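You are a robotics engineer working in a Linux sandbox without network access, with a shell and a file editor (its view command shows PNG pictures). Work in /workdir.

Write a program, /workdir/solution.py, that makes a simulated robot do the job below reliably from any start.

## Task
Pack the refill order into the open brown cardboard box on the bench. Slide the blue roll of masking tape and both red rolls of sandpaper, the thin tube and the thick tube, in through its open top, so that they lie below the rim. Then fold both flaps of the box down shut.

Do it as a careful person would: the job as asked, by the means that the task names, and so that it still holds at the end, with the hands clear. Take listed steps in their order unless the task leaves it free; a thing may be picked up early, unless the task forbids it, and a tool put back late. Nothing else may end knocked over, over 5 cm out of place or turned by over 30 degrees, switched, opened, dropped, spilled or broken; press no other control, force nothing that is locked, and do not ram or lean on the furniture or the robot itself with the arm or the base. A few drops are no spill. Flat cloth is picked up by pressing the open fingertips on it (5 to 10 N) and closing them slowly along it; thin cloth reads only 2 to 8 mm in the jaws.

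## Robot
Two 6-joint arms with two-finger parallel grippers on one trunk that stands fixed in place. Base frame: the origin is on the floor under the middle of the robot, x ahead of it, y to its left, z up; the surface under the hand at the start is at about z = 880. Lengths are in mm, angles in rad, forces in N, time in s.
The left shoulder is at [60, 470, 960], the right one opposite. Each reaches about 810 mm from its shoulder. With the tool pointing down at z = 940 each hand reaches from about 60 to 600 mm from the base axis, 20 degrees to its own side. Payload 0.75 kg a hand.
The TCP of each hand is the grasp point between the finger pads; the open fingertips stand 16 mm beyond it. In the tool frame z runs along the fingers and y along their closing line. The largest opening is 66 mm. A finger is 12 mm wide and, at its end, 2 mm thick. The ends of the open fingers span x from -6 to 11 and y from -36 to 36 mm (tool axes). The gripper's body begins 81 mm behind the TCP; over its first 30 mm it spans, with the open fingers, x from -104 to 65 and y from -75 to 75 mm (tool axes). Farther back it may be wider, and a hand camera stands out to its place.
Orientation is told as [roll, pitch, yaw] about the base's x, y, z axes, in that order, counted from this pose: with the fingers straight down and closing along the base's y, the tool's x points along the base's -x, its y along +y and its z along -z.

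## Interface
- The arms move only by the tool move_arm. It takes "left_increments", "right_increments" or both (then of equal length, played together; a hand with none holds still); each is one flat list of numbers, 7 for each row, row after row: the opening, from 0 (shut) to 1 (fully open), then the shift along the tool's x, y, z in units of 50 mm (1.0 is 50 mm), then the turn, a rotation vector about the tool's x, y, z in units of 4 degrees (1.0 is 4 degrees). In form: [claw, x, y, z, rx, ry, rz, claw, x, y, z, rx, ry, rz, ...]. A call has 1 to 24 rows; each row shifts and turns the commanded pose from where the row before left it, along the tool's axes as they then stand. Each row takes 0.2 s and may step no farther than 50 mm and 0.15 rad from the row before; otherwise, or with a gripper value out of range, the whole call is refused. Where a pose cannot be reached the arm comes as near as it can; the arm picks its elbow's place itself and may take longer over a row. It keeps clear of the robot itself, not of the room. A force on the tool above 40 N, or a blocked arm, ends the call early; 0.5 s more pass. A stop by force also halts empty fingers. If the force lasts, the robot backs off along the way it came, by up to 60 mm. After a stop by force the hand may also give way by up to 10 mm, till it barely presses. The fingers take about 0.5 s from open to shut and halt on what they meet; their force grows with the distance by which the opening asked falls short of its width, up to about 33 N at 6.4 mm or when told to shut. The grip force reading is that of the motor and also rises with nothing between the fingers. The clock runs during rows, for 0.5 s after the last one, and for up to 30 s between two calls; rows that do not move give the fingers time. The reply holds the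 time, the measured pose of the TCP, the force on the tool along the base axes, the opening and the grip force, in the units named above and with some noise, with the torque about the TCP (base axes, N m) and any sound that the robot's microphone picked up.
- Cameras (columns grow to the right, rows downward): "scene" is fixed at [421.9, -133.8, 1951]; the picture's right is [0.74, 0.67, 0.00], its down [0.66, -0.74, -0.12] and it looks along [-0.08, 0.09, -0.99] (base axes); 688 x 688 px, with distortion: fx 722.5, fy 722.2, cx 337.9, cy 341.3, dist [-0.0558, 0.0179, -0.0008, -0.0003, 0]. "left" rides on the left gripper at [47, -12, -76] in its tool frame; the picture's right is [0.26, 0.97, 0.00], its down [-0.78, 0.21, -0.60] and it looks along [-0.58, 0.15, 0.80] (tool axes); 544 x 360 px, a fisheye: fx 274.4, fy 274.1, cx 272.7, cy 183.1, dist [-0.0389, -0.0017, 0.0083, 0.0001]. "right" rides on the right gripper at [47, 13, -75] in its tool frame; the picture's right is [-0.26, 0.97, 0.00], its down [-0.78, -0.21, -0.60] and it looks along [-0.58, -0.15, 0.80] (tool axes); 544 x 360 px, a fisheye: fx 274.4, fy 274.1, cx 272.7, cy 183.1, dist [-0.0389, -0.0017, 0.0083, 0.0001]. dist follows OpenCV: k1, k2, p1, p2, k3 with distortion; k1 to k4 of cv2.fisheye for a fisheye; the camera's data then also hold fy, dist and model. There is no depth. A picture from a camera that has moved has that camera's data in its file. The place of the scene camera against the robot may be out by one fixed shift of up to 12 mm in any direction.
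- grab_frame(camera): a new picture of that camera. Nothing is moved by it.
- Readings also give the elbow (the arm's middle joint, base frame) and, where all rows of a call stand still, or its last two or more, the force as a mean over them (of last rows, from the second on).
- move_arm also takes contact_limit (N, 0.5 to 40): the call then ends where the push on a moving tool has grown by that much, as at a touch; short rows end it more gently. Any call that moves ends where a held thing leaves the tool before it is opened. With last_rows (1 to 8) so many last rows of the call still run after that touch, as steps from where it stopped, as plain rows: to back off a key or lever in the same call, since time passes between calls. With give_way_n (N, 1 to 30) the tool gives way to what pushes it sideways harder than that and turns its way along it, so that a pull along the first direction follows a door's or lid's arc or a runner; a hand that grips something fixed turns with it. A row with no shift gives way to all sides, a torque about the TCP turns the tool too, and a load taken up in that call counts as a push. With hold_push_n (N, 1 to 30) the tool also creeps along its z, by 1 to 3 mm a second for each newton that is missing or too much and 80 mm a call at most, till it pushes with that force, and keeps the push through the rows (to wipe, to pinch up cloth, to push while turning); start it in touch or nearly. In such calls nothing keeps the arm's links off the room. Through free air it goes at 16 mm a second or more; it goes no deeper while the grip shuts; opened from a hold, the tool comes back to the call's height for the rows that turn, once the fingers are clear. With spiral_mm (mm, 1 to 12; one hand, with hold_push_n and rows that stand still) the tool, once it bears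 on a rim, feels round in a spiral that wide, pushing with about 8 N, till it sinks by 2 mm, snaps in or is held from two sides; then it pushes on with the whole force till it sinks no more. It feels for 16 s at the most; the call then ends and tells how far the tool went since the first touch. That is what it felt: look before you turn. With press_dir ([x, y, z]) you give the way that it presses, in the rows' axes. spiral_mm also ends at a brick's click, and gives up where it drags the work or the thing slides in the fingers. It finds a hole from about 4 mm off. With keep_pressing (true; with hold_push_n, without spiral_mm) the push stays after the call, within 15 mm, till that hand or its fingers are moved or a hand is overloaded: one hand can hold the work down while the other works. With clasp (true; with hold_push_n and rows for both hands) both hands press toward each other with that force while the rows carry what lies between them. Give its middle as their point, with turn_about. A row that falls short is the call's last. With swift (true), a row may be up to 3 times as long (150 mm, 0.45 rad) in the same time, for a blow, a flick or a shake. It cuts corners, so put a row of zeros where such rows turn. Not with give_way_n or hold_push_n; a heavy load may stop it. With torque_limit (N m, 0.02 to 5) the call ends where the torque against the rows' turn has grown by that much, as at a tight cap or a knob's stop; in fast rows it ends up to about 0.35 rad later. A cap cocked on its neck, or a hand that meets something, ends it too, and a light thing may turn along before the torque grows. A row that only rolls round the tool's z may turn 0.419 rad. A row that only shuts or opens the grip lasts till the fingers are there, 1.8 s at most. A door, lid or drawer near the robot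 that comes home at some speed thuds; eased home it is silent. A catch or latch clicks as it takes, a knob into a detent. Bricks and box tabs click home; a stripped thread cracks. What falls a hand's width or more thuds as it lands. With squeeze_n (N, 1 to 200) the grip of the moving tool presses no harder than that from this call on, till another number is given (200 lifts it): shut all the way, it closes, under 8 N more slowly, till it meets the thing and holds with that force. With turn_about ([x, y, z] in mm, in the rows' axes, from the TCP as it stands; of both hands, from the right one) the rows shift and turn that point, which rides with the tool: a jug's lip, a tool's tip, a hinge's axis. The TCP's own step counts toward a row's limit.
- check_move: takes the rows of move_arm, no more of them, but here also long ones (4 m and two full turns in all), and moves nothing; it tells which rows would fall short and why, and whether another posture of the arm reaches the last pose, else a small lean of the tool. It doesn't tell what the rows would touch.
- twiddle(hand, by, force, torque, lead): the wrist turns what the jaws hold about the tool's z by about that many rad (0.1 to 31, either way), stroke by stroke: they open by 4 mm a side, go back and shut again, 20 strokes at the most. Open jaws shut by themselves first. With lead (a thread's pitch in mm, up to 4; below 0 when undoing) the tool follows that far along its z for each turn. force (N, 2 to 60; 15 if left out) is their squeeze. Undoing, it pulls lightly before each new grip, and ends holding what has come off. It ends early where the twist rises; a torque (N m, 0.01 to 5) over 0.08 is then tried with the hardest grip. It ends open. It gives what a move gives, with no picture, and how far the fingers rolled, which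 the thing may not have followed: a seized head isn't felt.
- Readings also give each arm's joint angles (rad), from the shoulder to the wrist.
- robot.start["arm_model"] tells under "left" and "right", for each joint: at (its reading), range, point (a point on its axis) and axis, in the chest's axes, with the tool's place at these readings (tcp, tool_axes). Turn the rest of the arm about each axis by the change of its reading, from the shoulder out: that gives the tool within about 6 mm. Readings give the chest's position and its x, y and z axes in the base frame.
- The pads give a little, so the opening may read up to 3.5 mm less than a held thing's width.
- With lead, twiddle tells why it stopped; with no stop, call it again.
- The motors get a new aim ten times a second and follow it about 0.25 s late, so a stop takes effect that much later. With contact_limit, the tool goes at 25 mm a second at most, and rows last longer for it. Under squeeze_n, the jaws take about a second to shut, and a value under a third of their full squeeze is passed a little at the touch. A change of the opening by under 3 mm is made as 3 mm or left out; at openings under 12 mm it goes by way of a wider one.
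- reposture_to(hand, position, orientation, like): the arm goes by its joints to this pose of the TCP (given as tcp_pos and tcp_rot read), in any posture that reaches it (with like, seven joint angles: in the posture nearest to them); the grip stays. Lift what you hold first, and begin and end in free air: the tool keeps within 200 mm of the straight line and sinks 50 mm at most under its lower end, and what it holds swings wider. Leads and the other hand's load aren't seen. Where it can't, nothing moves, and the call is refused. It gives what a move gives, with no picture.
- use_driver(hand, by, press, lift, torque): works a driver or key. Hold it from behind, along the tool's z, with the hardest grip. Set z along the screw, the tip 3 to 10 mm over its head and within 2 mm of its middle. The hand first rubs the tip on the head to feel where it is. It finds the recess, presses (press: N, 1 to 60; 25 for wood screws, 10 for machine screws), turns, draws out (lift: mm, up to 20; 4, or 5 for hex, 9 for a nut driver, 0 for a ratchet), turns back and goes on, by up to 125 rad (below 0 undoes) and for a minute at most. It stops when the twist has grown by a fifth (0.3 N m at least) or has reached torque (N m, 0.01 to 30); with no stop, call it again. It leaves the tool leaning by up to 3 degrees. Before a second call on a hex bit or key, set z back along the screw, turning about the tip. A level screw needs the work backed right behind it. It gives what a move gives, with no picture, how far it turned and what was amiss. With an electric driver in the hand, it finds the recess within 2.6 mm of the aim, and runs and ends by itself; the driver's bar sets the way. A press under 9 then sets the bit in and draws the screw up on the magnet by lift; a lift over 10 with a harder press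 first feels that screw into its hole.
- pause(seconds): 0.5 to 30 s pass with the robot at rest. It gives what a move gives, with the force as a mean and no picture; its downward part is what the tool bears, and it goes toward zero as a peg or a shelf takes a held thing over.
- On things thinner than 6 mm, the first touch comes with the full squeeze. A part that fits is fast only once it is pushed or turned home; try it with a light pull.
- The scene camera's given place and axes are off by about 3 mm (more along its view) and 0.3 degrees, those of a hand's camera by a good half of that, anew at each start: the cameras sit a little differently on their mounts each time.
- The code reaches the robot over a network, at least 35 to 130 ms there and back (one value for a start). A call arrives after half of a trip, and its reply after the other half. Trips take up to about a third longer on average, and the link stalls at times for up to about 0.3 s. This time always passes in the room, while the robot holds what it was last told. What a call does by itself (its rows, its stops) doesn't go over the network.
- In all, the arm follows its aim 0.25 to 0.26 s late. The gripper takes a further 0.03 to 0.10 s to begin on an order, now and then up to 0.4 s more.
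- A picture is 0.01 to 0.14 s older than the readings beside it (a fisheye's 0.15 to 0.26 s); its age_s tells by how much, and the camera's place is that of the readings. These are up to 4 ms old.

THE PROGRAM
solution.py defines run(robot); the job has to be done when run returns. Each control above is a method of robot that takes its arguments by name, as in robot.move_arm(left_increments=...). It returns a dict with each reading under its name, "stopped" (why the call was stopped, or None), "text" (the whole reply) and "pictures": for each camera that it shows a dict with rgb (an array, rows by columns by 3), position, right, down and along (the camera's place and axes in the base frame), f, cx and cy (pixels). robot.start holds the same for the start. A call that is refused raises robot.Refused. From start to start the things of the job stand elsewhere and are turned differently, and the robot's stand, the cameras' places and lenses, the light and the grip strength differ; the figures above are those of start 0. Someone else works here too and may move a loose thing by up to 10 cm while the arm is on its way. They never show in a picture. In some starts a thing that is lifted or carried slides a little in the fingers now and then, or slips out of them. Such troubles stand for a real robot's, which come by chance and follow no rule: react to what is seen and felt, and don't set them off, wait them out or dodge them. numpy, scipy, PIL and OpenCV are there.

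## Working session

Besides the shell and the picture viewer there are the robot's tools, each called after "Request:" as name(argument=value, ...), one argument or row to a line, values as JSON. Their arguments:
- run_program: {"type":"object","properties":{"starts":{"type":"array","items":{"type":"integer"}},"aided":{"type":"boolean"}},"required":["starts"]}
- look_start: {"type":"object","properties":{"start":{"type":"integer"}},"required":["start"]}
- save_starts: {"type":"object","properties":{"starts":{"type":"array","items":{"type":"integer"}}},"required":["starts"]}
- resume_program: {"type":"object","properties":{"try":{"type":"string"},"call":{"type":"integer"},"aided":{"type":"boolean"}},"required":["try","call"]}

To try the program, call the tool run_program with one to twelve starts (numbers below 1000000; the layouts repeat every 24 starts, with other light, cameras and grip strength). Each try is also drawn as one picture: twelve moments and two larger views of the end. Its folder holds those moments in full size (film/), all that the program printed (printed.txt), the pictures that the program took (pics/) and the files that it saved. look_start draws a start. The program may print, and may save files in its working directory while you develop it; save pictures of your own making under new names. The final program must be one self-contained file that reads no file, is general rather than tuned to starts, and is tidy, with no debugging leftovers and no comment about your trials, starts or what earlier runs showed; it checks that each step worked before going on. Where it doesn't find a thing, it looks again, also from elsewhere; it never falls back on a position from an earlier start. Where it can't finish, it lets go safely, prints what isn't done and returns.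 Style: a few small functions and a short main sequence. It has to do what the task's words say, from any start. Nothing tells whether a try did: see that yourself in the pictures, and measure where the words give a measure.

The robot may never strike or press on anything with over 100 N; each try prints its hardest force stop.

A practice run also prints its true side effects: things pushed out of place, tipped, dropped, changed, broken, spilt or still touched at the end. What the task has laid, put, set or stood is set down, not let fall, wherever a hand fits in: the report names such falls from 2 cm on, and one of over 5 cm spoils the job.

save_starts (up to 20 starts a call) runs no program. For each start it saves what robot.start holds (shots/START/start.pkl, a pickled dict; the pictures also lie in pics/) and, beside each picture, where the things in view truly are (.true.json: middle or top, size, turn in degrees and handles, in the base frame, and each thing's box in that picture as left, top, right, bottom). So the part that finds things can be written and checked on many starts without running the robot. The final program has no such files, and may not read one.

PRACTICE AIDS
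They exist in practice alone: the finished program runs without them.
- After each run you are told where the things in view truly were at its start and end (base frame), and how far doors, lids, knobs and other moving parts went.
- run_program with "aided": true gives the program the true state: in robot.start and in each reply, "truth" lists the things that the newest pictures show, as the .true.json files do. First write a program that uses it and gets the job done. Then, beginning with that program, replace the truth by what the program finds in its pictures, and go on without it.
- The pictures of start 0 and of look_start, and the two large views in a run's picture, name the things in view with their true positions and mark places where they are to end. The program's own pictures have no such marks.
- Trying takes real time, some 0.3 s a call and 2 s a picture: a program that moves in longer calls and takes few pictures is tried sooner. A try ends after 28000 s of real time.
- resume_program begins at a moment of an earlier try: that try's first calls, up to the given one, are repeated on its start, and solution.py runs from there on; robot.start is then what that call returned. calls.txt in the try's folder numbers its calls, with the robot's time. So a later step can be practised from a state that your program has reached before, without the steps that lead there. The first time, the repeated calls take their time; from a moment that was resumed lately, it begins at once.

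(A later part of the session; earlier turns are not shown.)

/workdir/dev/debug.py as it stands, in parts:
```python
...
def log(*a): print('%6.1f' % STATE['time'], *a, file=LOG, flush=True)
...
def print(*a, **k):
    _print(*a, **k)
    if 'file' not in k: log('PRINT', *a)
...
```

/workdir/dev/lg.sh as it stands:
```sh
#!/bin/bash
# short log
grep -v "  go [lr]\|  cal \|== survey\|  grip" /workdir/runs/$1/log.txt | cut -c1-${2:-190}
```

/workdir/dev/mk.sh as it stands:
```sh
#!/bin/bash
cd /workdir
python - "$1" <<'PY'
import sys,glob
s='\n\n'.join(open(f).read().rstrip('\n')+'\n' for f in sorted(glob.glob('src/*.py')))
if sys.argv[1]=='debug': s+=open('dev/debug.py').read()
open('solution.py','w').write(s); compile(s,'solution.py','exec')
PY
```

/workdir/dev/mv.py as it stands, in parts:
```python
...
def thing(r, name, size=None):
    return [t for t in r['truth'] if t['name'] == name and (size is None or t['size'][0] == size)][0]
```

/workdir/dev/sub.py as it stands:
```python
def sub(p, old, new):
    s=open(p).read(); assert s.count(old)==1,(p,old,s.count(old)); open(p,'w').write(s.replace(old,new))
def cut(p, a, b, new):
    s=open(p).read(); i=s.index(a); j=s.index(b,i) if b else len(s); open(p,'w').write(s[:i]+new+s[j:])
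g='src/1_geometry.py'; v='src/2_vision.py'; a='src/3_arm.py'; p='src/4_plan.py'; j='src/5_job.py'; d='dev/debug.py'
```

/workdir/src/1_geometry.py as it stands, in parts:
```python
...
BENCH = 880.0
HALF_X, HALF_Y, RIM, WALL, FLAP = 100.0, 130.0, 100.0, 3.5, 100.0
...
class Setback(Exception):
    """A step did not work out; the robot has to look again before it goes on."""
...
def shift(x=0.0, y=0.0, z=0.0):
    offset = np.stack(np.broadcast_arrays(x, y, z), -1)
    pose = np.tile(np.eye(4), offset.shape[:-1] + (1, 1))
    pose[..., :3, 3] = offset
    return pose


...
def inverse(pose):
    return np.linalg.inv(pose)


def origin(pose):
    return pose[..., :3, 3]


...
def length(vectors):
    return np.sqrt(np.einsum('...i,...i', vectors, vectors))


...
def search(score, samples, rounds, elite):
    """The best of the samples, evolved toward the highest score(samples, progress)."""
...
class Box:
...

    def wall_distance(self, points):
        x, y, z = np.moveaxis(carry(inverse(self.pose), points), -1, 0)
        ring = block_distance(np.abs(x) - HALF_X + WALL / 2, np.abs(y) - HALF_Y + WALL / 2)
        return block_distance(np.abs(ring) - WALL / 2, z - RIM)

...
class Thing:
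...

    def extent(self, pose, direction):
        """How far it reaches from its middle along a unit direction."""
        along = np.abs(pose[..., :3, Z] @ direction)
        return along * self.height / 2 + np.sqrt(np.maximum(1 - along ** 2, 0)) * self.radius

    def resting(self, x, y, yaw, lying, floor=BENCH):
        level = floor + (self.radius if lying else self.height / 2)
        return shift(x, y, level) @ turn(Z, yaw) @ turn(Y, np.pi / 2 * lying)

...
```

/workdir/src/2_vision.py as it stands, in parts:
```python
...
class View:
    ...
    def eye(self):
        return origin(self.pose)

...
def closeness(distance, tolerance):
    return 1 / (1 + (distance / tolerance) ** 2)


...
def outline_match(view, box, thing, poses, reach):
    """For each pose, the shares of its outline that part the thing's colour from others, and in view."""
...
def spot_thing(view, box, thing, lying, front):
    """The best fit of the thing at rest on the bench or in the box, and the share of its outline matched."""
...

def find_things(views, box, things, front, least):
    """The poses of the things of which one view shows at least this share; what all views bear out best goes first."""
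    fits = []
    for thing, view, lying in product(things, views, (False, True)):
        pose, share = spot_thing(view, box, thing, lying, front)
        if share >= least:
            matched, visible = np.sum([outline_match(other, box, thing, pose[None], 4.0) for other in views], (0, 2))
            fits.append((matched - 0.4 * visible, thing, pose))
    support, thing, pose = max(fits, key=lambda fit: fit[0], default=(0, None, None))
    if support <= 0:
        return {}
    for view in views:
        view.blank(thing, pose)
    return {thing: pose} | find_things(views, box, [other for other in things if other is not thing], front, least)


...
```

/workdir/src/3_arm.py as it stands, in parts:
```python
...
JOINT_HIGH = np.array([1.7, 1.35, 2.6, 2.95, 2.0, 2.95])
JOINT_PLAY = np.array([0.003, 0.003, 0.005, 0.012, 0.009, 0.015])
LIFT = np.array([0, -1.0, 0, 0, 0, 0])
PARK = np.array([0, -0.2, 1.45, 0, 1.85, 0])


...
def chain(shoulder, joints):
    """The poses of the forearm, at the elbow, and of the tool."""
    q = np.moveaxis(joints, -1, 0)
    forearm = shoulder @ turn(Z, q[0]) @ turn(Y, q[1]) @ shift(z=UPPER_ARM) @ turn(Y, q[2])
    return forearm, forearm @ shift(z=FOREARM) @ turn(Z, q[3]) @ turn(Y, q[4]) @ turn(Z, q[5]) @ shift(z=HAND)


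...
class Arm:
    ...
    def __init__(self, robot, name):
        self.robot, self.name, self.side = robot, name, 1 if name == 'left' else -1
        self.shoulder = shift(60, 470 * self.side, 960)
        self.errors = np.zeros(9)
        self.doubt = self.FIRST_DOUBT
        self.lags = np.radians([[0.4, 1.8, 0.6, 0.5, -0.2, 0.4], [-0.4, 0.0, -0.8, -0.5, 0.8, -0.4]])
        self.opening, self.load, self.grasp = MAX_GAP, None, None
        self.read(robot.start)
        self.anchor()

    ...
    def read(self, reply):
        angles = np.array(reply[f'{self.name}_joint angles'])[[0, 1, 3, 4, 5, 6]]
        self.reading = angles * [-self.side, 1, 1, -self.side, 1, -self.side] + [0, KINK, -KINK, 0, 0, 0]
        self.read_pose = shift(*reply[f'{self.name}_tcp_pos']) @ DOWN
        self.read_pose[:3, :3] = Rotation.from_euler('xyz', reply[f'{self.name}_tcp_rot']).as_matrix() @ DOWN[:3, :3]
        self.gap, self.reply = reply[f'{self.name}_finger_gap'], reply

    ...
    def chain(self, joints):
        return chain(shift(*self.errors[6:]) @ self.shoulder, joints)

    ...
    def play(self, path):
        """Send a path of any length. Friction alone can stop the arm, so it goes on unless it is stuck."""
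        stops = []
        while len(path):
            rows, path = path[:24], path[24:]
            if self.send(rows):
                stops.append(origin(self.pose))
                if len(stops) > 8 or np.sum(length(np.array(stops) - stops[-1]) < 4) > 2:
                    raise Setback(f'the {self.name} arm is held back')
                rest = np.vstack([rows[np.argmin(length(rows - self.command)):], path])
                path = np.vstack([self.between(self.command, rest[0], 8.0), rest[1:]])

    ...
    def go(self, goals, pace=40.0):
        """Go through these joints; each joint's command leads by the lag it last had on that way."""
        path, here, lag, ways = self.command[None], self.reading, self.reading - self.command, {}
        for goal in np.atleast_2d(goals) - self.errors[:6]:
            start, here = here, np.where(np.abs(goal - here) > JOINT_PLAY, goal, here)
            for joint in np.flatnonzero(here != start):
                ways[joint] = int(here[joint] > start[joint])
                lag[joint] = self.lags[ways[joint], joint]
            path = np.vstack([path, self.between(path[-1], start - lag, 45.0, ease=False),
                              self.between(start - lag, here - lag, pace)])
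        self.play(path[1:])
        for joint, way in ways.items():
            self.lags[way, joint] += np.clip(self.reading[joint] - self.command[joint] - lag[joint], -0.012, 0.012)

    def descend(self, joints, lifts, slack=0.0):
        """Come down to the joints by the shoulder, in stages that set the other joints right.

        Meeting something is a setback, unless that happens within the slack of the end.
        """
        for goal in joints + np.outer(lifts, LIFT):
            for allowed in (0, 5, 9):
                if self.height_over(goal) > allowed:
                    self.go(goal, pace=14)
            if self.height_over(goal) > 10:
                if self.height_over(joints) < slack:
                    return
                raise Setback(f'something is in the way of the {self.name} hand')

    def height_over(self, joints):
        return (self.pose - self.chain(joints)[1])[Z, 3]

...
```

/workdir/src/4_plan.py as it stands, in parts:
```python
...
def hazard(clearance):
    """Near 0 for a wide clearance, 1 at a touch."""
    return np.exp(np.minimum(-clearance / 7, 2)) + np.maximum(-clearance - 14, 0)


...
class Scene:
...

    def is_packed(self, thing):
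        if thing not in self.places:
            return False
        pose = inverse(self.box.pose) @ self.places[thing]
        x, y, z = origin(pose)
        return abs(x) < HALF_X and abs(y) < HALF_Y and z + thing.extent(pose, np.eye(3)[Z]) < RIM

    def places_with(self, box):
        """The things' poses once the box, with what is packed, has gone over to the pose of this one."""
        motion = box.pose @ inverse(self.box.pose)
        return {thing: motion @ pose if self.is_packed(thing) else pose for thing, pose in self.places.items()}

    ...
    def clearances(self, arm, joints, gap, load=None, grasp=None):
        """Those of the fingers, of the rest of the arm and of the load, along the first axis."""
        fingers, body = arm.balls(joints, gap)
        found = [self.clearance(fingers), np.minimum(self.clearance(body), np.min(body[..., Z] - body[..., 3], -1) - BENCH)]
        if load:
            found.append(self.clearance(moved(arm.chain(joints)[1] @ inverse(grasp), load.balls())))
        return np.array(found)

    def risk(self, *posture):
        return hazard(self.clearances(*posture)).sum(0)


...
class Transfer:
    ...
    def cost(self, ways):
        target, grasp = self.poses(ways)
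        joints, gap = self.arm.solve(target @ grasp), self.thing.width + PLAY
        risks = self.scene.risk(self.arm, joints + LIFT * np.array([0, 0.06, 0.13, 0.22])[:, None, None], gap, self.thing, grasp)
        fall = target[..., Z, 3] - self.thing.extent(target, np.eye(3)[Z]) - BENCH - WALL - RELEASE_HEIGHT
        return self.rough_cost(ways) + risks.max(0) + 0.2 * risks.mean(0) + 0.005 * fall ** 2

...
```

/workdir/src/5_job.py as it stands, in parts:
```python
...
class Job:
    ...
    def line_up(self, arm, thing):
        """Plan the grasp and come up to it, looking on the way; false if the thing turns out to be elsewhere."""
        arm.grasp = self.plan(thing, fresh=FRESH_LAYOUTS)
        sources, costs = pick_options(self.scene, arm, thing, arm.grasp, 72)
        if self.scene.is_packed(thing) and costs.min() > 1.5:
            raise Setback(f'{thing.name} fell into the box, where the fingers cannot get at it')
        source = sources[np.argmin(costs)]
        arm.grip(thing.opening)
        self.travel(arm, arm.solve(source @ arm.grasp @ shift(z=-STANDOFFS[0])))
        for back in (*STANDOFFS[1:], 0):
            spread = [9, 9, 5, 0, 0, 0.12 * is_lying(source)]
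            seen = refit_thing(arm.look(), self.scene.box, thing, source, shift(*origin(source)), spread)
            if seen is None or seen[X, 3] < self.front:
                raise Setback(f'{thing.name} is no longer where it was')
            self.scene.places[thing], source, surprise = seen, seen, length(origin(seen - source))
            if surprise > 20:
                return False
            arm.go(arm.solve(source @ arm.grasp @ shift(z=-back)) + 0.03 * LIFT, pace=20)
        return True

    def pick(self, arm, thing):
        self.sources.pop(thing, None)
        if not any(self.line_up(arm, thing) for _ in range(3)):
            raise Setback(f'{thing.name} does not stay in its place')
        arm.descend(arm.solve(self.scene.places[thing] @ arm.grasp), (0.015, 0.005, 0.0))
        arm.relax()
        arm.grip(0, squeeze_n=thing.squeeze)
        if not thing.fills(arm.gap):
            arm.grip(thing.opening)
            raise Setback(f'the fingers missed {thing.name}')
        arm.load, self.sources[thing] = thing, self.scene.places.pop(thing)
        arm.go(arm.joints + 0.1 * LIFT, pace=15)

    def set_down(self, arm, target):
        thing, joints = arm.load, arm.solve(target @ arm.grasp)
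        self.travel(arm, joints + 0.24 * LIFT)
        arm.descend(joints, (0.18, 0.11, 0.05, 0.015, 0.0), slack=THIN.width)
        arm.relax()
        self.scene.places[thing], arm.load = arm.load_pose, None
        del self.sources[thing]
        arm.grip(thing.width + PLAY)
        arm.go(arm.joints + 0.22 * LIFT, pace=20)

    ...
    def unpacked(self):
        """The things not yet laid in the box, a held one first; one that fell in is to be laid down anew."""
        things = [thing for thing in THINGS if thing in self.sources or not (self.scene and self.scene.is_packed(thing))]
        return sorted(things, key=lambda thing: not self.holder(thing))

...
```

```bash
cd /workdir; python - <<'E'
exec(open('dev/sub.py').read())
sub(j,"""        if self.scene.is_packed(thing) and costs.min() > 1.5:
            raise Setback(f'{thing.name} fell into the box, where the fingers cannot get at it')
""","")
sub(j,"        self.sources.pop(thing, None)\n","")
sub(j,"        del self.sources[thing]\n","")
sub(j,'''"""The things not yet laid in the box, a held one first; one that fell in is to be laid down anew."""''','''"""The things not yet in the box, a held one first."""''')
sub(j,"if thing in self.sources or not (self.scene and","if not (self.scene and")
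E
python - <<'E'
import glob,re,numpy as np
np.set_printoptions(suppress=True,precision=1,linewidth=200)
L=[]
for f in glob.glob('/workdir/runs/01[678]_start*/log.txt'):
    for l in open(f):
        m=re.search(r'go (.) .*lag \[(.*?)\]',l)
        if m: L.append([float(x) for x in m[2].split()])
L=np.array(L); print(len(L))
for q in (0,0.2,1,5,25,50,75,95,99,99.8,100): print(q,np.percentile(L,q,axis=0))
E
grep -n "pack\|PRINT\|INJECT\|text\|plan " runs/019_start56/log.txt | cut -c1-200 | head -120
```

```text
2915
0 [-1.1 -3.3 -2.  -1.5 -2.  -1.5]
0.2 [-0.9 -1.2 -1.6 -1.1 -1.3 -1. ]
1 [-0.7 -0.8 -1.1 -0.7 -0.9 -0.8]
5 [-0.4 -0.3 -0.5 -0.5 -0.6 -0.5]
25 [-0.1  0.1 -0.1 -0.2 -0.2 -0.2]
50 [0.  0.4 0.3 0.  0.  0. ]
75 [0.1 1.2 0.7 0.2 0.3 0.2]
95 [0.4 2.6 1.5 0.5 0.6 0.5]
99 [0.6 3.3 2.3 0.7 0.9 0.7]
99.8 [0.8 3.7 2.9 1.1 1.1 1.1]
100 [0.9 4.1 3.8 1.5 1.3 1.8]
6:   7.7   TRUE packing box front flap 115.0
7:   7.7   TRUE packing box back flap 88.0
10:  18.2   TRUE packing box ([470.0, 70.0, 930.0], -90.0, 0)
24:  60.9 == pack the roll of masking tape
26:  60.9   plan roll  l 2.29 at [31.5 61.6] [-145.7   -6.5    2.8] 24.0 walls [39. 17.  8.] things 94 strain 0.00 pickcost 0.16 11.9s
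39: 116.4   INJECT drop the roll of masking tape [ 484.8  156.4 1123.4]
40: 117.6 PRINT Setback: the roll of masking tape slipped out of the fingers.
44: 122.2   TRUE packing box front flap 115.1
47: 130.8   TRUE packing box ([472.0, 70.0, 930.0], -91.0, 0)
61: 175.1 == pack the roll of masking tape
63: 175.1   plan roll  l 4.11 at [25.4 56.1] [-127.4  -29.    10.3] 36.0 walls [40. 18. 13.] things 86 strain 0.00 pickcost 0.61 13.5s
74: 227.4   text move_arm stopped in row 7 (left hand): the held thing left the tool; the commanded pose is now the measured one
75: 228.2 PRINT Setback: the roll of masking tape slipped out of the fingers.
93: 288.5 == pack the roll of masking tape
95: 288.5   plan roll  l 4.18 at [25.9 56.6] [-128.7  -29.3   10.5] 37.0 walls [39. 19. 13.] things 86 strain 0.00 pickcost 0.72 13.4s
111: 345.6   plan roll  l 2.03 at [27.7 58.8] [-129.5  -32.2   16.4] 6.0 walls [40. 20. 11.] things 87 strain 0.00 pickcost 0.00 1.3s
141: 422.0 == pack the thin sandpaper tube
143: 422.0   plan thin  r 1.57 at [ 34. -54.] [ 57.1 -14.4  26.2] 14.0 walls [26. 13. 17.] things 9 strain 0.00 pickcost 0.40 8.6s
157: 483.3   INJECT drop the thin sandpaper tube [ 482.1  -26.1 1144.2]
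158: 484.8   text move_arm heard: thud, thud
159: 484.8 PRINT Setback: the thin sandpaper tube slipped out of the fingers.
178: 546.9 == pack the thin sandpaper tube
180: 546.9   plan thin  l 3.48 at [-45.4  -5.3] [-61.4 -23.9   0.1] -14.0 walls [14. 14. 14.] things 3 strain 0.00 pickcost 1.53 7.1s
197: 603.5   TRUE packing box front flap 115.2
198: 603.5   TRUE packing box back flap 87.9
199: 603.5   TRUE packing box ([474.0, 67.0, 930.0], -90.0, 0)
202: 603.5   plan thin  l 1.44 at [-45.    5.4] [-74.3 -19.6   7.9] -30.0 walls [17. 18. 25.] things 1 strain 0.00 pickcost 0.00 1.0s
219: 638.4   TRUE packing box ([477.0, 67.0, 930.0], -90.0, 0)
233: 681.5 == pack the thick sandpaper tube
235: 681.5   plan thick r 1.05 at [ 54.2 -52.8] [-104.5   21.7  -16.7] 15.0 walls [13. 10.  8.] things -0 strain 0.00 pickcost 0.21 4.0s
248: 733.9   INJECT drop the thick sandpaper tube [ 510.7  -69.3 1204. ]
249: 734.9   text move_arm heard: thud, thud
250: 734.9 PRINT Setback: the thick sandpaper tube slipped out of the fingers.
254: 742.6   TRUE packing box back flap 88.3
270: 794.4 == pack the thick sandpaper tube
272: 794.4   plan thick r 2.23 at [ 35.2 -54.5] [126.9 -25.8  10.3] 42.0 walls [35. 11. 12.] things 4 strain 0.00 pickcost 1.52 3.6s
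284: 838.3   text move_arm stopped in row 3 (right hand): the force on the tool passed its limit at 40 N (the readings are from after the
285: 842.9   text move_arm stopped in row 13 (right hand): the force on the tool passed its limit at 40 N (the readings are from after th
286: 847.0   text move_arm stopped in row 13 (right hand): the force on the tool passed its limit at 40 N (the readings are from after th
287: 847.8 PRINT Setback: the right arm is held back.
305: 908.7 == pack the thick sandpaper tube
307: 908.7   plan thick r 2.59 at [ 34.7 -54.4] [126.9 -25.5  10.3] 42.0 walls [35. 12. 12.] things 3 strain 0.00 pickcost 1.87 3.7s
317: 948.6   text move_arm stopped in row 2 (right hand): the force on the tool passed its limit at 40 N (the readings are from after the
319: 953.6   text move_arm stopped in row 3 (right hand): the force on the tool passed its limit at 40 N (the readings are from after the
320: 958.1   text move_arm stopped in row 13 (right hand): the force on the tool passed its limit at 40 N (the readings are from after th
321: 962.5   text move_arm stopped in row 13 (right hand): the force on the tool passed its limit at 40 N (the readings are from after th
322: 963.3 PRINT Setback: the right arm is held back.
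340:1023.6 == pack the thick sandpaper tube
342:1023.6   plan thick r 2.23 at [ 35.1 -54.8] [126.7 -25.6  10.3] 42.0 walls [35. 11. 12.] things 3 strain 0.00 pickcost 1.52 3.6s
354:1067.4   text move_arm stopped in row 3 (right hand): the force on the tool passed its limit at 41 N (the readings are from after the
355:1071.7   text move_arm stopped in row 15 (right hand): the force on the tool passed its limit at 40 N (the readings are from after th
356:1076.4   text move_arm stopped in row 15 (right hand): the force on the tool passed its limit at 41 N (the readings are from after th
357:1077.2 PRINT Setback: the right arm is held back.
375:1138.6 == pack the thick sandpaper tube
377:1138.6   plan thick r 2.21 at [ 34.7 -54.3] [126.9 -25.5  10.3] 42.0 walls [35. 12. 12.] things 3 strain 0.00 pickcost 1.52 3.3s
386:1179.5   text move_arm stopped in row 3 (right hand): the force on the tool passed its limit at 40 N (the readings are from after the
388:1185.0   text move_arm stopped in row 3 (right hand): the force on the tool passed its limit at 40 N (the readings are from after the
392:1192.2   text move_arm stopped in row 1 (right hand): the force on the tool passed its limit at 40 N (the readings are from after the
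394:1199.4   text move_arm stopped in row 7 (right hand): the force on the tool passed its limit at 40 N (the readings are from after the
395:1203.0   text move_arm stopped in row 11 (right hand): the force on the tool passed its limit at 40 N (the readings are from after th
396:1206.5   text move_arm stopped in row 12 (right hand): the force on the tool passed its limit at 40 N (the readings are from after th
397:1207.3 PRINT Setback: the right arm is held back.
410:1248.4   TRUE packing box front flap 115.6
415:1259.6   TRUE packing box front flap 115.7
423:1279.2 == pack the thick sandpaper tube
424:1279.2   plan thick r 1.63 at [37.1 -4.3] [-85.9  34.4   7.7] -38.0 walls [24. 12. 35.] things -8 strain 0.00 pickcost 0.00 3.7s
429:1292.0   plan thick r 2.37 at [29.1 -0.6] [-72.8  34.4  23.5] -22.0 walls [24. 11. 32.] things -13 strain 0.00 pickcost 0.00 0.4s
439:1307.5 PRINT Setback: something is in the way of the right hand.
445:1319.9   TRUE packing box front flap 200.0
446:1319.9   TRUE packing box back flap 26.0
452:1330.0   TRUE packing box ([555.0, 76.0, 930.0], -82.0, 0)
477:1434.1 PRINT Not done: the thick sandpaper tube is not in the box; the front flap is not shut; the back flap is not shut.
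```

```bash
cd /workdir; sed -n 270,290p runs/019_start56/log.txt | cut -c1-230; echo; sed -n 377,452p runs/019_start56/log.txt | cut -c1-230
```

```text
 794.4 == pack the thick sandpaper tube
 794.4 == line_up right the thick sandpaper tube
 794.4   plan thick r 2.23 at [ 35.2 -54.5] [126.9 -25.8  10.3] 42.0 walls [35. 11. 12.] things 4 strain 0.00 pickcost 1.52 3.6s
 817.2   grip r 66.0 65.5 0.0
 825.1   go r [ 597. -290. 1000.] err [ 3.7  2.9 -3. ] dq [ 0.2  0.9 -0.8 -0.3 -0.6  0.4] lag [ 0.2  0.9 -0.   0.1 -0.1  0.2] F [-17.2, -9.1, -4.3] gap 65.5 el 0.52
 826.2   refit pic 52 thick [ 586.8 -343.1  892.2] axis [96. 30.  0.] by [ 0.9 -1.9 -7.8] [-0.   0.  -0.8] matched 0.45 of 0.57 OK
 828.3   go r [ 613. -313.  955.] err [ 1.9 -1.7 -7.8] dq [-0.2  1.3 -0.9 -0.1  0.4 -0.5] lag [ 0.3  2.5 -0.5  0.1  0.3 -0.3] F [19.4, 8.8, 4.4] gap 65.5 el 0.65
 829.4   refit pic 53 thick [ 585.7 -342.3  894.5] axis [96. 30.  0.] by [-1.   0.9  2.3] [-0. -0. -0.] matched 0.40 of 0.53 OK
 831.4   go r [ 627. -320.  917.] err [-0.3  8.1  1.3] dq [ 0.7  0.4 -0.9  0.2  0.3 -0.2] lag [ 1.   1.1 -1.2  0.1  0.6 -0.4] F [3.0, 5.8, 7.9] gap 64.8 el 0.70
 832.6   go r [ 625. -320.  909.] err [-1.3  7.6  1.6] dq [ 0.6 -0.5  0.6  0.3 -0.8 -0. ] lag [ 1.6  0.6 -0.5  0.2 -0.5 -0.3] F [18.0, 15.7, 12.5] gap 64.4 el 0.73
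 833.7   go r [ 625. -321.  908.] err [-0.9  7.6  7.4] dq [ 0.6 -0.6 -0.3  0.6  0.1  0.1] lag [ 2.1  0.  -0.2  0.5 -0.7 -0.2] F [-19.0, 0.8, 5.3] gap 64.4 el 0.71
 834.9   go r [ 625. -321.  908.] err [-0.8  7.4  7.1] dq [ 0.5 -0.6 -0.5  0.7  0.2  0.1] lag [ 2.6 -0.5 -0.9  0.6 -0.6 -0.2] F [-0.1, 13.2, 13.6] gap 64.0 el 0.71
 836.1   go r [ 625. -321.  908.] err [-0.4  7.4  9.9] dq [ 0.5 -0.9 -0.5  0.7  0.1  0.1] lag [ 3.1 -1.4 -1.4  0.8 -0.7 -0.2] F [-2.2, 14.5, 19.9] gap 64.0 el 0.71
 837.2   go r [ 625. -321.  908.] err [-0.3  7.5  9.8] dq [ 0.5 -0.9 -0.5  0.7  0.1  0.1] lag [ 3.6 -2.1 -1.8  1.5 -0.7 -0.2] F [12.7, 22.9, 28.0] gap 64.0 el 0.71
 838.3   text move_arm stopped in row 3 (right hand): the force on the tool passed its limit at 40 N (the readings are from after the
 842.9   text move_arm stopped in row 13 (right hand): the force on the tool passed its limit at 40 N (the readings are from after th
 847.0   text move_arm stopped in row 13 (right hand): the force on the tool passed its limit at 40 N (the readings are from after th
 847.8 PRINT Setback: the right arm is held back.
 847.8 == survey
 855.6   go r [ 280. -491. 1149.] err [ -8.3 -13.3  -5.2] dq [-3.4 -0.6  1.6 -0.1  0.7  0.1] lag [ 0.3  1.3 -0.2 -0.3  0.   0. ] F [9.4, 0.3, 7.2] gap 65.5 el 1.48
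 855.6   box pic 54 [473.9  62.9 880. ] 0.1 [115.   87.5] 0.64 0.9s

1138.6   plan thick r 2.21 at [ 34.7 -54.3] [126.9 -25.5  10.3] 42.0 walls [35. 12. 12.] things 3 strain 0.00 pickcost 1.52 3.3s
1161.3   grip r 66.0 65.5 0.0
1169.3   go r [ 597. -297.  990.] err [  4.   -4.5 -13.6] dq [-0.1  1.9 -0.4 -1.5  0.1  0.3] lag [-0.1  0.6  0.4  0.2  0.3  0. ] F [-25.1, -11.8, -6.5] gap 65.5 el 0.54
1170.3   refit pic 73 thick [ 589.3 -342.2  892.5] axis [95. 30.  0.] by [ 3.5 -1.  -7.5] [ 0.  -0.  -0.7] matched 0.47 of 0.60 OK
1172.5   go r [ 618. -323.  958.] err [  4.7 -12.6  -4.9] dq [-1.6  0.8 -0.7  0.7  0.3 -0.5] lag [ 1.6  1.8 -0.8  0.6  0.6 -0.5] F [18.6, 15.1, 8.9] gap 64.4 el 0.64
1173.5   refit pic 74 thick [ 587.  -340.9  895.1] axis [96. 29.  0.] by [-2.3  1.3  2.6] [ 0.  -0.  -0.2] matched 0.37 of 0.49 OK
1175.8   go r [ 628. -320.  917.] err [-0.3  6.4  0.8] dq [ 0.7  0.  -0.  -0.3 -0.4 -0.1] lag [ 3.2 -0.5 -0.8  0.7  0.2 -0.6] F [4.4, 18.5, 13.8] gap 62.9 el 0.71
1176.8   go r [ 628. -321.  909.] err [0.5 6.  1.7] dq [ 0.5 -0.3  0.4 -0.1 -1.  -0.2] lag [ 3.7 -0.9 -0.4  0.9 -0.5 -0.7] F [-4.9, 16.6, 12.5] gap 62.5 el 0.72
1178.0   go r [ 628. -321.  909.] err [1.2 6.2 7.3] dq [ 0.5 -0.4 -0.4  0.  -0.2 -0.2] lag [ 4.2 -1.3 -0.   1.1 -0.4 -0.7] F [-20.6, 12.1, 11.0] gap 62.5 el 0.71
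1179.5   text move_arm stopped in row 3 (right hand): the force on the tool passed its limit at 40 N (the readings are from after the
1183.4   go r [ 629. -321.  909.] err [1.6 6.2 7.3] dq [ 0.5 -0.6  0.  -0.3 -0.6 -0.2] lag [ 4.7 -1.9 -0.8  0.8 -0.8 -0.7] F [12.0, 27.1, 22.9] gap 62.9 el 0.71
1185.0   text move_arm stopped in row 3 (right hand): the force on the tool passed its limit at 40 N (the readings are from after the
1189.1   go r [ 628. -321.  909.] err [ 1.8  6.5 10.1] dq [ 0.5 -0.9  0.  -0.1 -0.6 -0.2] lag [ 5.3 -2.8 -0.8  0.9 -1.  -0.7] F [-19.2, 16.5, 18.7] gap 63.3 el 0.71
1190.3   go r [ 628. -321.  909.] err [ 1.7  6.3 10.1] dq [ 0.5 -0.7 -0.4 -0.1 -0.2  0.2] lag [ 5.8 -3.3 -1.3  0.9 -1.3 -0.3] F [-19.2, 17.0, 21.1] gap 63.3 el 0.71
1191.5   go r [ 628. -321.  909.] err [1.8 6.3 9.9] dq [ 0.5 -0.6 -0.5 -0.1 -0.2  0.2] lag [ 6.3 -3.9 -1.4  0.9 -1.2 -0.3] F [-4.9, 26.1, 29.9] gap 63.3 el 0.70
1192.2   text move_arm stopped in row 1 (right hand): the force on the tool passed its limit at 40 N (the readings are from after the
1197.5   grip r 0 37.7 11.5
1199.4   text move_arm stopped in row 7 (right hand): the force on the tool passed its limit at 40 N (the readings are from after the
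1203.0   text move_arm stopped in row 11 (right hand): the force on the tool passed its limit at 40 N (the readings are from after th
1206.5   text move_arm stopped in row 12 (right hand): the force on the tool passed its limit at 40 N (the readings are from after th
1207.3 PRINT Setback: the right arm is held back.
1207.3 == survey
1215.5   go r [ 281. -504. 1150.] err [ -9.4 -26.   -4.6] dq [-5.9 -0.7  1.4 -0.9  0.8  0.1] lag [ 0.4  1.   0.1 -0.3 -0.5  0.2] F [10.4, 0.0, 7.1] gap 38.5 el 1.47
1215.5   TRUE thick ([233.0, -484.0, 1134.0], 68.0, 74)
1215.5   box pic 75 [473.9  62.9 880. ] 0.1 [115.   87.5] 0.64 1.0s
1223.1   go l [ 408.  149. 1169.] err [-0.9 -2.3 -0.4] dq [-0.2  0.3 -0.3 -0.2  0.2  0.3] lag [0.1 1.1 0.  0.2 0.8 0.6] F [-8.2, 6.9, -4.7] gap 38.5 el 0.57
1224.2   TRUE thick ([231.0, -484.0, 1133.0], 68.0, 74)
1224.2   cal l pic 76 share 0.58 [ 1.1 -0.6  0.5 -6.  -0.6 -3.5] [-0.3  7.4  0.5] left over [0.3 0.1 0.1]
1230.0   go l [ 389.  124. 1166.] err [ 4.6 -1.8 -3.1] dq [ 0.4  0.4  0.  -0.2 -0.8  0.3] lag [ 0.5  1.4  0.  -0.6  0.1  0.5] F [2.7, -2.8, 2.8] gap 38.5 el 0.57
1231.0   cal l pic 77 share 0.56 [ 1.  -0.7  0.6 -5.6 -0.8 -3.5] [-1.2  8.6  0.5] left over [-0.6  0.8  0.2]
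1238.8   go l [ 293.  480. 1155.] err [ 1.6  1.6 -0.4] dq [ 0.3  0.4 -0.2  0.1  0.   0.1] lag [-0.2  2.4 -0.9  0.4 -0.1  0.7] F [10.6, 0.0, 7.0] gap 38.5 el 1.45
1247.3   go r [ 428.  -68. 1105.] err [  9.1   7.2 -40.3] dq [ 0.1  3.8  0.7 -0.2 -0.4  0.7] lag [ 0.  -0.1  0.7 -0.3 -0.2  0.1] F [2.1, 1.2, 5.7] gap 37.0 el 0.55
1248.4   TRUE thick ([382.0, -69.0, 1091.0], 98.0, 80)
1248.4   TRUE packing box front flap 115.6
1248.4   refit pic 78 thick [ 380.4  -73.2 1090.4] axis [98. 16. 13.] by [ 7.3 -1.4  4.1] [ -1.7 -13.3   4.2] matched 0.31 of 0.54 OK
1248.4   cal r pic 78 share 0.59 [ 1.5  0.1 -0.4 -3.1  0.5  0.3] [-2.1 -7.1 -0.5] left over [-0.1  0.1  0.2]
1258.5   go r [ 328.  -28. 1135.] err [  4.9   5.9 -35.9] dq [-0.1  3.   1.5 -0.7  0.3 -0. ] lag [-0.  -0.2  0.9  0.1 -0.3  0.2] F [0.7, -0.8, 3.0] gap 37.0 el 0.64
1259.6   TRUE thick ([335.0, -72.0, 1118.0], 155.0, 78)
1259.6   TRUE packing box front flap 115.7
1259.6   refit pic 79 thick [ 334.3  -77.8 1115.4] axis [-11.  95.  31.] by [ 5.3  2.4 -5.3] [  0.8 -10.   -4. ] matched 0.34 of 0.58 OK
1259.6   cal r pic 79 share 0.41 [ 1.3  0.1 -0.3 -2.8  0.6  0.1] [-1.3 -6.5 -0.6] left over [ 0.5  0.2 -0.5]
1269.9   go r [ 290. -499. 1154.] err [ -1.  -22.2  -0.5] dq [-5.9  0.   0.1  0.5  0.1 -0.6] lag [-0.3  1.   0.1  0.2 -0.2 -0.5] F [9.6, -0.4, 6.4] gap 36.3 el 1.45
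1269.9   flaps [115.   87.5] -> [115.   87.5] 5 1.5s
1269.9   found roll  296.0 0.45 [503.8 121.8 892.5] axis [  0.   0. 100.] [0.75, 0.71, 0.68, 0.29, 0.12] 6.7s
1269.9   found thin  296.0 0.45 [426.3  68.6 893. ] axis [-26.  97.   0.] [0.73, 0.71, 0.72, 0.0, 0.0] 6.7s
1279.2   go r [ 289. -478. 1153.] err [-1.5 -1.  -1.1] dq [-0.7 -0.1  0.4  0.5  0.1 -0.3] lag [-0.8  0.9  0.4  0.2 -0.1 -0.2] F [7.1, -1.1, 3.2] gap 36.3 el 1.46
1279.2 == pack the thick sandpaper tube
1279.2   plan thick r 1.63 at [37.1 -4.3] [-85.9  34.4   7.7] -38.0 walls [24. 12. 35.] things -8 strain 0.00 pickcost 0.00 3.7s
1291.0   go r [ 500.    0. 1095.] err [ -1.   10.5 -33.1] dq [0.6 2.8 0.1 0.  0.1 0.5] lag [-0.1  0.3  0.8  0.1 -0.1  0. ] F [-13.3, -15.9, -7.5] gap 36.3 el 0.70
1292.0   TRUE thick ([498.0, 56.0, 1106.0], 6.0, 106)
1292.0   refit pic 80 thick [ 495.4   49.5 1104.6] axis [ 15. -94. -30.] by [-3.2 -1.1  4.2] [-0.   7.   1.2] matched 0.35 of 0.55 OK
1292.0   cal r pic 80 share 0.58 [ 1.   0.2 -0.4 -2.8  0.7 -0.3] [-2.1 -5.2 -0.6] left over [ 0.7  0.1 -1.2]
1292.0   plan thick r 2.37 at [29.1 -0.6] [-72.8  34.4  23.5] -22.0 walls [24. 11. 32.] things -13 strain 0.00 pickcost 0.00 0.4s
1292.0   TRUE thick ([498.0, 57.0, 1106.0], 6.0, 106)
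1292.0   box pic 81 [473.4  62.1 880. ] 0.0 [115.   87.5] 0.66 1.0s
1292.0 == set_down right 
1299.5   go r [ 554.  -36. 1080.] err [ 44.9 -41.7   2.8] dq [-5.2  0.3 -0.5 -0.5 -0.7 -0.3] lag [-0.3 -1.6  0.3 -0.3 -0.9 -0.1] F [-4.2, -6.0, 11.3] gap 36.6 el 0.57
1302.1   go r [ 514.    9. 1012.] err [  1.1  -1.5 -26. ] dq [-0.1  1.9  0.3  0.   0.5 -0. ] lag [-0.2  0.3  0.4  0.2 -0.4  0.1] F [-3.9, -5.1, 0.6] gap 36.3 el 0.59
1303.5   go r [514.  14. 974.] err [ -1.8   0.3 -17.1] dq [ 0.1  1.1  0.5  0.1  0.1 -0.4] lag [-0.   0.2  0.8  0.3 -0.  -0.3] F [-12.1, -13.5, -1.3] gap 36.3 el 0.59
1305.0   go r [516.  16. 967.] err [-0.6  2.1 16.3] dq [ 0.1 -1.2 -0.3  0.2 -0.1 -0.7] lag [-0.  -1.4  0.5  0.4 -0.1 -0.6] F [-14.4, -16.1, 10.5] gap 36.3 el 0.58
1306.2   go r [516.  16. 967.] err [-0.2  2.2 16.3] dq [ 0.2 -1.1 -0.4  0.  -0.1 -0.6] lag [ 0.1 -2.   0.1  0.2 -0.1 -0.4] F [7.7, 9.4, 27.5] gap 36.3 el 0.57
1307.5   go r [539.  -5. 968.] err [ 23.  -19.   16.6] dq [-2.7 -1.1 -0.3  0.5 -0.6  0.8] lag [ 1.6 -2.7 -0.2  0.7 -0.7  0.9] F [-4.9, 7.2, 24.7] gap 36.3 el 0.58
1307.5 PRINT Setback: something is in the way of the right hand.
1307.5 == survey
1319.9   go r [ 289. -489. 1152.] err [ -0.7 -13.9  -2.6] dq [-3.7  0.   0.4  0.3 -0.1 -0. ] lag [-0.1  1.   0.2 -0.  -0.4 -0.2] F [8.6, 0.7, 5.7] gap 34.8 el 1.46
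1319.9   TRUE thin ([519.0, 85.0, 897.0], 24.0, 90)
1319.9   TRUE thick ([240.0, -478.0, 1144.0], 76.0, 77)
1319.9   TRUE masking tape ([583.0, 145.0, 896.0], -12.0, 180)
1319.9   TRUE packing box front flap 200.0
1319.9   TRUE packing box back flap 26.0
1319.9   box pic 82 [555.1  72.2 880. ] 8.2 [115.   87.5] 0.45 0.5s
1319.9   box pic 82 [555.1  72.2 880. ] 8.2 [115.   87.5] 0.45 1.0s
1319.9   box pic 82 [555.1  72.2 880. ] 8.2 [115.   87.5] 0.45 1.8s
1329.0   go l [ 474.  171. 1158.] err [-1.7 -2.9 -0.3] dq [-0.4  0.2 -0.3 -0.1  0.3 -0.3] lag [ 0.1  1.3 -0.2  0.3  1.1  0.4] F [-19.1, 12.3, -13.1] gap 38.5 el 0.50
1330.0   TRUE thick ([239.0, -478.0, 1144.0], 76.0, 78)
1330.0   TRUE packing box ([555.0, 76.0, 930.0], -82.0, 0)
```

```bash
cd /workdir; dev/lg.sh 019_start59 220 | grep -n "INJECT drop the thick" -A28 | cut -c1-230
```

```text
56: 475.1   INJECT drop the thick sandpaper tube [ 447.7    4.1 1212.4]
57- 476.9 PRINT Setback: the thick sandpaper tube slipped out of the fingers.
58- 488.9   TRUE thin ([525.0, -16.0, 897.0], 128.0, 90)
59- 488.9   TRUE thick ([570.0, 30.0, 929.0], 151.0, 90)
60- 488.9   TRUE masking tape ([539.0, 84.0, 896.0], -177.0, 0)
61- 488.9   TRUE packing box front flap 115.7
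62- 488.9   box pic 29 [522.4  15.3 880. ] -0.3 [117.5  87.5] 0.70 1.0s
63- 545.3   flaps [117.5  87.5] -> [117.5  87.5] 5 1.4s
64- 545.3   found roll  352.0 0.45 [539.5  83.2 892.5] axis [  0.   0. 100.] [0.67, 0.66, 0.5, 0.7, 0.71] 16.4s
65- 545.3   found thin  352.0 0.45 [527.2 -23.5 893. ] axis [80. 59.  0.] [0.66, 0.57, 0.62, 0.59, 0.59] 16.4s
66- 545.3   found thick 352.0 0.45 None [0.57, 0.5, 0.44, 0.42, 0.44] 16.4s
67- 566.5   found thick 352.0 0.45 None [0.57, 0.5, 0.44, 0.42, 0.44, 0.0] 2.9s
68- 573.4   found thick 352.0 0.45 None [0.57, 0.5, 0.44, 0.42, 0.44, 0.0, 0.45] 3.4s
69- 581.4   found thick 352.0 0.45 None [0.57, 0.5, 0.44, 0.42, 0.44, 0.0, 0.45, 0.0] 3.2s
70- 589.6   found thick 352.0 0.45 None [0.57, 0.5, 0.44, 0.42, 0.44, 0.0, 0.45, 0.0, 0.0] 4.0s
71- 597.6   found thick 352.0 0.45 None [0.57, 0.5, 0.44, 0.42, 0.44, 0.0, 0.45, 0.0, 0.0, 0.32] 4.6s
72- 606.7   found thick 352.0 0.45 None [0.57, 0.5, 0.44, 0.42, 0.44, 0.0, 0.45, 0.0, 0.0, 0.32, 0.0] 4.5s
73- 613.3   found thick 352.0 0.25 None [0.57, 0.5, 0.44, 0.42, 0.44, 0.0, 0.45, 0.0, 0.0, 0.32, 0.0] 4.7s
74- 613.3 == pack the thick sandpaper tube
75- 613.3 PRINT Setback: the thick sandpaper tube is not in sight.
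76- 613.3   box pic 40 [522.5  15.2 880. ] -0.4 [117.5  87.5] 0.70 1.1s
77- 674.8   flaps [117.5  87.5] -> [117.5  87.5] 5 1.3s
78- 674.8   found roll  352.0 0.45 [539.4  83.5 892.5] axis [  0.   0. 100.] [0.67, 0.66, 0.49, 0.67, 0.7] 16.6s
79- 674.8   found thin  352.0 0.45 [527.4 -22.4 893. ] axis [81. 59.  0.] [0.66, 0.58, 0.62, 0.57, 0.62] 16.6s
80- 674.8   found thick 352.0 0.45 None [0.57, 0.53, 0.43, 0.41, 0.44] 16.6s
81- 696.1   found thick 352.0 0.45 None [0.57, 0.53, 0.43, 0.41, 0.44, 0.0] 2.6s
82- 702.8   found thick 352.0 0.45 None [0.57, 0.53, 0.43, 0.41, 0.44, 0.0, 0.45] 3.3s
83- 710.6   found thick 352.0 0.45 None [0.57, 0.53, 0.43, 0.41, 0.44, 0.0, 0.45, 0.0] 3.6s
84- 719.2   found thick 352.0 0.45 None [0.57, 0.53, 0.43, 0.41, 0.44, 0.0, 0.46, 0.0, 0.0] 3.8s
```

```bash
cd /workdir; python - <<'E'
exec(open('dev/sub.py').read())
sub(g,'''    def wall_distance(self, points):''','''    def surrounds(self, pose):
        return np.all(np.abs(origin(inverse(self.pose) @ pose)[:2]) < [HALF_X, HALF_Y])

    def wall_distance(self, points):''')
cut(p,'''    def is_packed(self, thing):''','''    def places_with''','''    def is_packed(self, thing):
        pose = self.places.get(thing)
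        return pose is not None and self.box.surrounds(pose) and pose[Z, 3] + thing.half_height(pose) < BENCH + RIM

''')
cut(g,'''    def extent(self''','''    def resting''','''    def half_height(self, pose):
        along = np.abs(pose[..., Z, Z])
        return along * self.height / 2 + np.sqrt(np.maximum(1 - along ** 2, 0)) * self.radius

''')
sub(p,"self.thing.extent(target, np.eye(3)[Z])","self.thing.half_height(target)")
cut(v,'''def find_things''','''    support, thing, pose = max''','''def find_things(views, box, things, front, least):
    """The poses of the things of which one view shows at least this share; what all views bear out best goes first.

    In the box, a thing may rest on another, higher up along the line of sight.
    """
    fits = []
    for thing, view, lying in product(things, views, (False, True)):
        pose, share = spot_thing(view, box, thing, lying, front)
        if share >= least:
            sight = view.eye - origin(pose)
            poses = shift(*np.outer(sight / sight[Z], np.arange(0, 36 if box.surrounds(pose) else 1, 4))) @ pose
            matched, visible = np.sum([outline_match(other, box, thing, poses, 4.0) for other in views], 0)
            fits += [(support, thing, pose) for support, pose in zip(matched - 0.4 * visible, poses)]
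''')
# lags
sub(a,"JOINT_PLAY = np.array([0.003, 0.003, 0.005, 0.012, 0.009, 0.015])\n","""JOINT_PLAY = np.array([0.003, 0.003, 0.005, 0.012, 0.009, 0.015])
USUAL_LAGS = np.radians([[0.4, 1.8, 0.6, 0.5, -0.2, 0.4], [-0.4, 0.0, -0.8, -0.5, 0.8, -0.4]])
LAG_RANGE = np.radians([0.5, 2.2, 2.2, 0.8, 1.0, 0.8])
""")
sub(a,"        self.lags = np.radians([[0.4, 1.8, 0.6, 0.5, -0.2, 0.4], [-0.4, 0.0, -0.8, -0.5, 0.8, -0.4]])\n","        self.lags, self.snags = USUAL_LAGS.copy(), []\n")
sub(a,"""- lag[joint], -0.012, 0.012)
""","""- lag[joint], -0.012, 0.012)
        self.lags = np.clip(self.lags, USUAL_LAGS - LAG_RANGE, USUAL_LAGS + LAG_RANGE)
""")
sub(a,"raise Setback(f'the {self.name} arm is held back')","raise self.snag()")
sub(a,"raise Setback(f'something is in the way of the {self.name} hand')","raise self.snag()")
sub(a,'''    def height_over(self''','''    def snag(self):
        """The setback of a blocked hand; plans avoid its place from now on, and the lags learnt there are void."""
        self.lags = USUAL_LAGS.copy()
        self.snags.append(origin(self.pose))
        return Setback(f'something is in the way of the {self.name} hand')

    def height_over(self''')
sub(p,'''    def risk(self, *posture):
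        return hazard(self.clearances(*posture)).sum(0)
''','''    def risk(self, arm, joints, *hand):
        snags = sum(closeness(length(origin(arm.chain(joints)[1]) - snag), 12) for snag in arm.snags)
        return hazard(self.clearances(arm, joints, *hand)).sum(0) + snags
''')
E
grep -n "extent" src/*.py dev/*.py | head; cat dev/t33.py
```

```text
exec(open('dev/t24.py').read().split("if __name__")[0])
if os.environ.get('PATCH'): exec(open(os.environ['PATCH']).read())
NAMES={TAPE:'masking tape',THIN:'thin',THICK:'thick'}
for run in sys.argv[1:]:
    D=[d for d in pickle.load(open(run+'/dump.pkl','rb')) if d[0]=='flaps']
    seen=set()
    for k,(_,vs,bp,fl,truth) in enumerate(D):
        key=str([truth.get(n) for n in NAMES.values()])
        if key in seen or min(fl)<.3 or k==1: continue
        seen.add(key); box=Box(bp,fl); views=[]
        for pic,vp in vs:
            v=View(pic); v.pose=vp; views.append(v)
        off=origin(bp)[:2]-np.array(truth['packing box'][0][:2]) if 'packing box' in truth else 0
        t0=time.time(); pl=find_things(views,box,list(THINGS),max(v.bench_front() for v in views),0.45); s=''
        for th,n in NAMES.items():
            if th not in pl: s+=f' {n[:5]} MISSING'; continue
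            e=origin(pl[th])-truth[n][0]; e[:2]-=off
            m=np.array([outline_match(View(p),box,th,(View(p).pose@inverse(vp)@pl[th])[None],4.0) for p,vp in []])
            s+=f' {n[:5]} {e.round().astype(int)}'+(' BAD' if length(e)>12 else '')
        print(run[5:],k,s,'%.0fs'%(time.time()-t0),flush=True)
```

```bash
cd /workdir; dev/mk.sh debug; export OMP_NUM_THREADS=1; ls runs | tail -30 | tr '\n' ' '; (timeout 500 python dev/t33.py runs/019_start59 runs/019_start5[4567] > /tmp/a.txt 2>&1 &  timeout 500 python dev/t33.py $(ls -d runs/017_start* | head -5) > /tmp/b.txt 2>&1; wait); cat /tmp/a.txt /tmp/b.txt
```

```text
016_start29 016_start30 016_start32 016_start33 016_start34 016_start36 017_start33 017_start35 017_start37 017_start39 017_start40 017_start41 017_start42 017_start44 017_start45 017_start47 018_start48 018_start49 018_start50 018_start51 018_start52 018_start53 018_start57 018_start60 019_start48 019_start54 019_start55 019_start56 019_start59 019_start61 019_start59 0  maski [4 4 0] thin [-1  1  0] thick [-3 -2  0] 14s
019_start59 2  maski [0 1 8] thin [-1  0  0] thick [-3  1  0] 17s
019_start59 4  maski [-4  1  8] thin [-2  0  0] thick [-1 -2  3] 17s
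019_start54 0  maski [0 2 0] thin [0 1 0] thick [0 2 0] 15s
019_start54 2  maski [0 3 4] thin [0 1 0] thick [0 2 0] 17s
019_start54 3  maski [-1  2  4] thin [-2 -2 -6] thick [0 2 0] 19s
019_start54 5  maski [-1  1  4] thin [-2 -2 -6] thick [-2 -1  0] 21s
019_start54 6  maski [-2  0  4] thin [-3 -2 -6] thick [-1  0 -4] 21s
019_start55 0  maski [-1  2  0] thin [-1  1  0] thick [-3  0  0] 18s
019_start55 2  maski [   9   -6 -168] BAD thin [-2  3  0] thick [-2  0  0] 18s
019_start55 3  maski [-3  1  8] thin [1 3 0] thick [-3  0  0] 17s
019_start55 4  maski [-2  0 12] BAD thin [-1  2  4] thick [-2 -2  0] 20s
019_start56 0  maski [-3  2  0] thin [ 2 -1  0] thick [ 2 -2  0] 18s
019_start56 2  maski [0 2 4] thin [ 1 -1  0] thick [ 2 -2  0] 13s
019_start56 3  maski [-1  1  8] thin [2 0 0] thick [ 3 -1  0] 15s
019_start56 4  maski [-1  1  8] thin [-1  1  0] thick [ 2 -1  0] 19s
019_start56 5  maski [1 0 4] thin [-1  0 -4] thick [ 2 -2  0] 18s
019_start56 6  maski [1 0 4] thin [-1  0 -4] thick [ 3 -3  0] 15s
019_start56 10  maski [-3  2  8] thin [-2  1 -4] thick MISSING 15s
019_start56 11  maski [-9  0  8] BAD thin MISSING thick MISSING 12s
017_start33 0  maski [-3  4  0] thin [0 0 0] thick [0 0 0] 15s
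017_start33 2  maski [1 1 4] thin [0 2 0] thick [0 0 0] 16s
017_start33 3  maski [-1  1  4] thin [-3  2  4] thick MISSING 15s
017_start33 4  maski [-2  1  4] thin [-2  2  4] thick [-2  4  3] 17s
017_start35 0  maski [-2  5  0] thin [0 1 0] thick [1 1 0] 16s
017_start35 2  maski [-1  2  8] thin [2 1 0] thick [1 1 0] 18s
017_start35 3  maski [0 1 8] thin [1 2 4] thick [-1  1  0] 21s
017_start37 0  maski [-2  2  0] thin [0 2 0] thick [0 1 0] 19s
017_start37 2  maski [-4  1  8] thin [ 1 -1  0] thick [-1  3  0] 20s
017_start37 3  maski [-5  1  8] thin [ 1 -2  0] thick [-2  3 -4] 17s
017_start39 0  maski [0 4 0] thin [-1 -2  0] thick [0 0 0] 14s
017_start39 2  maski [-1  1  8] thin [1 1 0] thick [1 1 0] 19s
017_start39 3  maski [0 2 8] thin [0 1 4] thick [ 2  0 -4] 20s
017_start40 0  maski [2 0 0] thin [ 0 -1  0] thick [-2  0  0] 17s
017_start40 2  maski [-3 -2  8] thin [ 0 -1  0] thick [-2  0  0] 17s
017_start40 3  maski [-3  1  8] thin [0 4 0] thick [-2 -1  0] 20s
017_start40 4  maski [-5  0 12] BAD thin [0 2 4] thick [-3  1 -4] 17s
```

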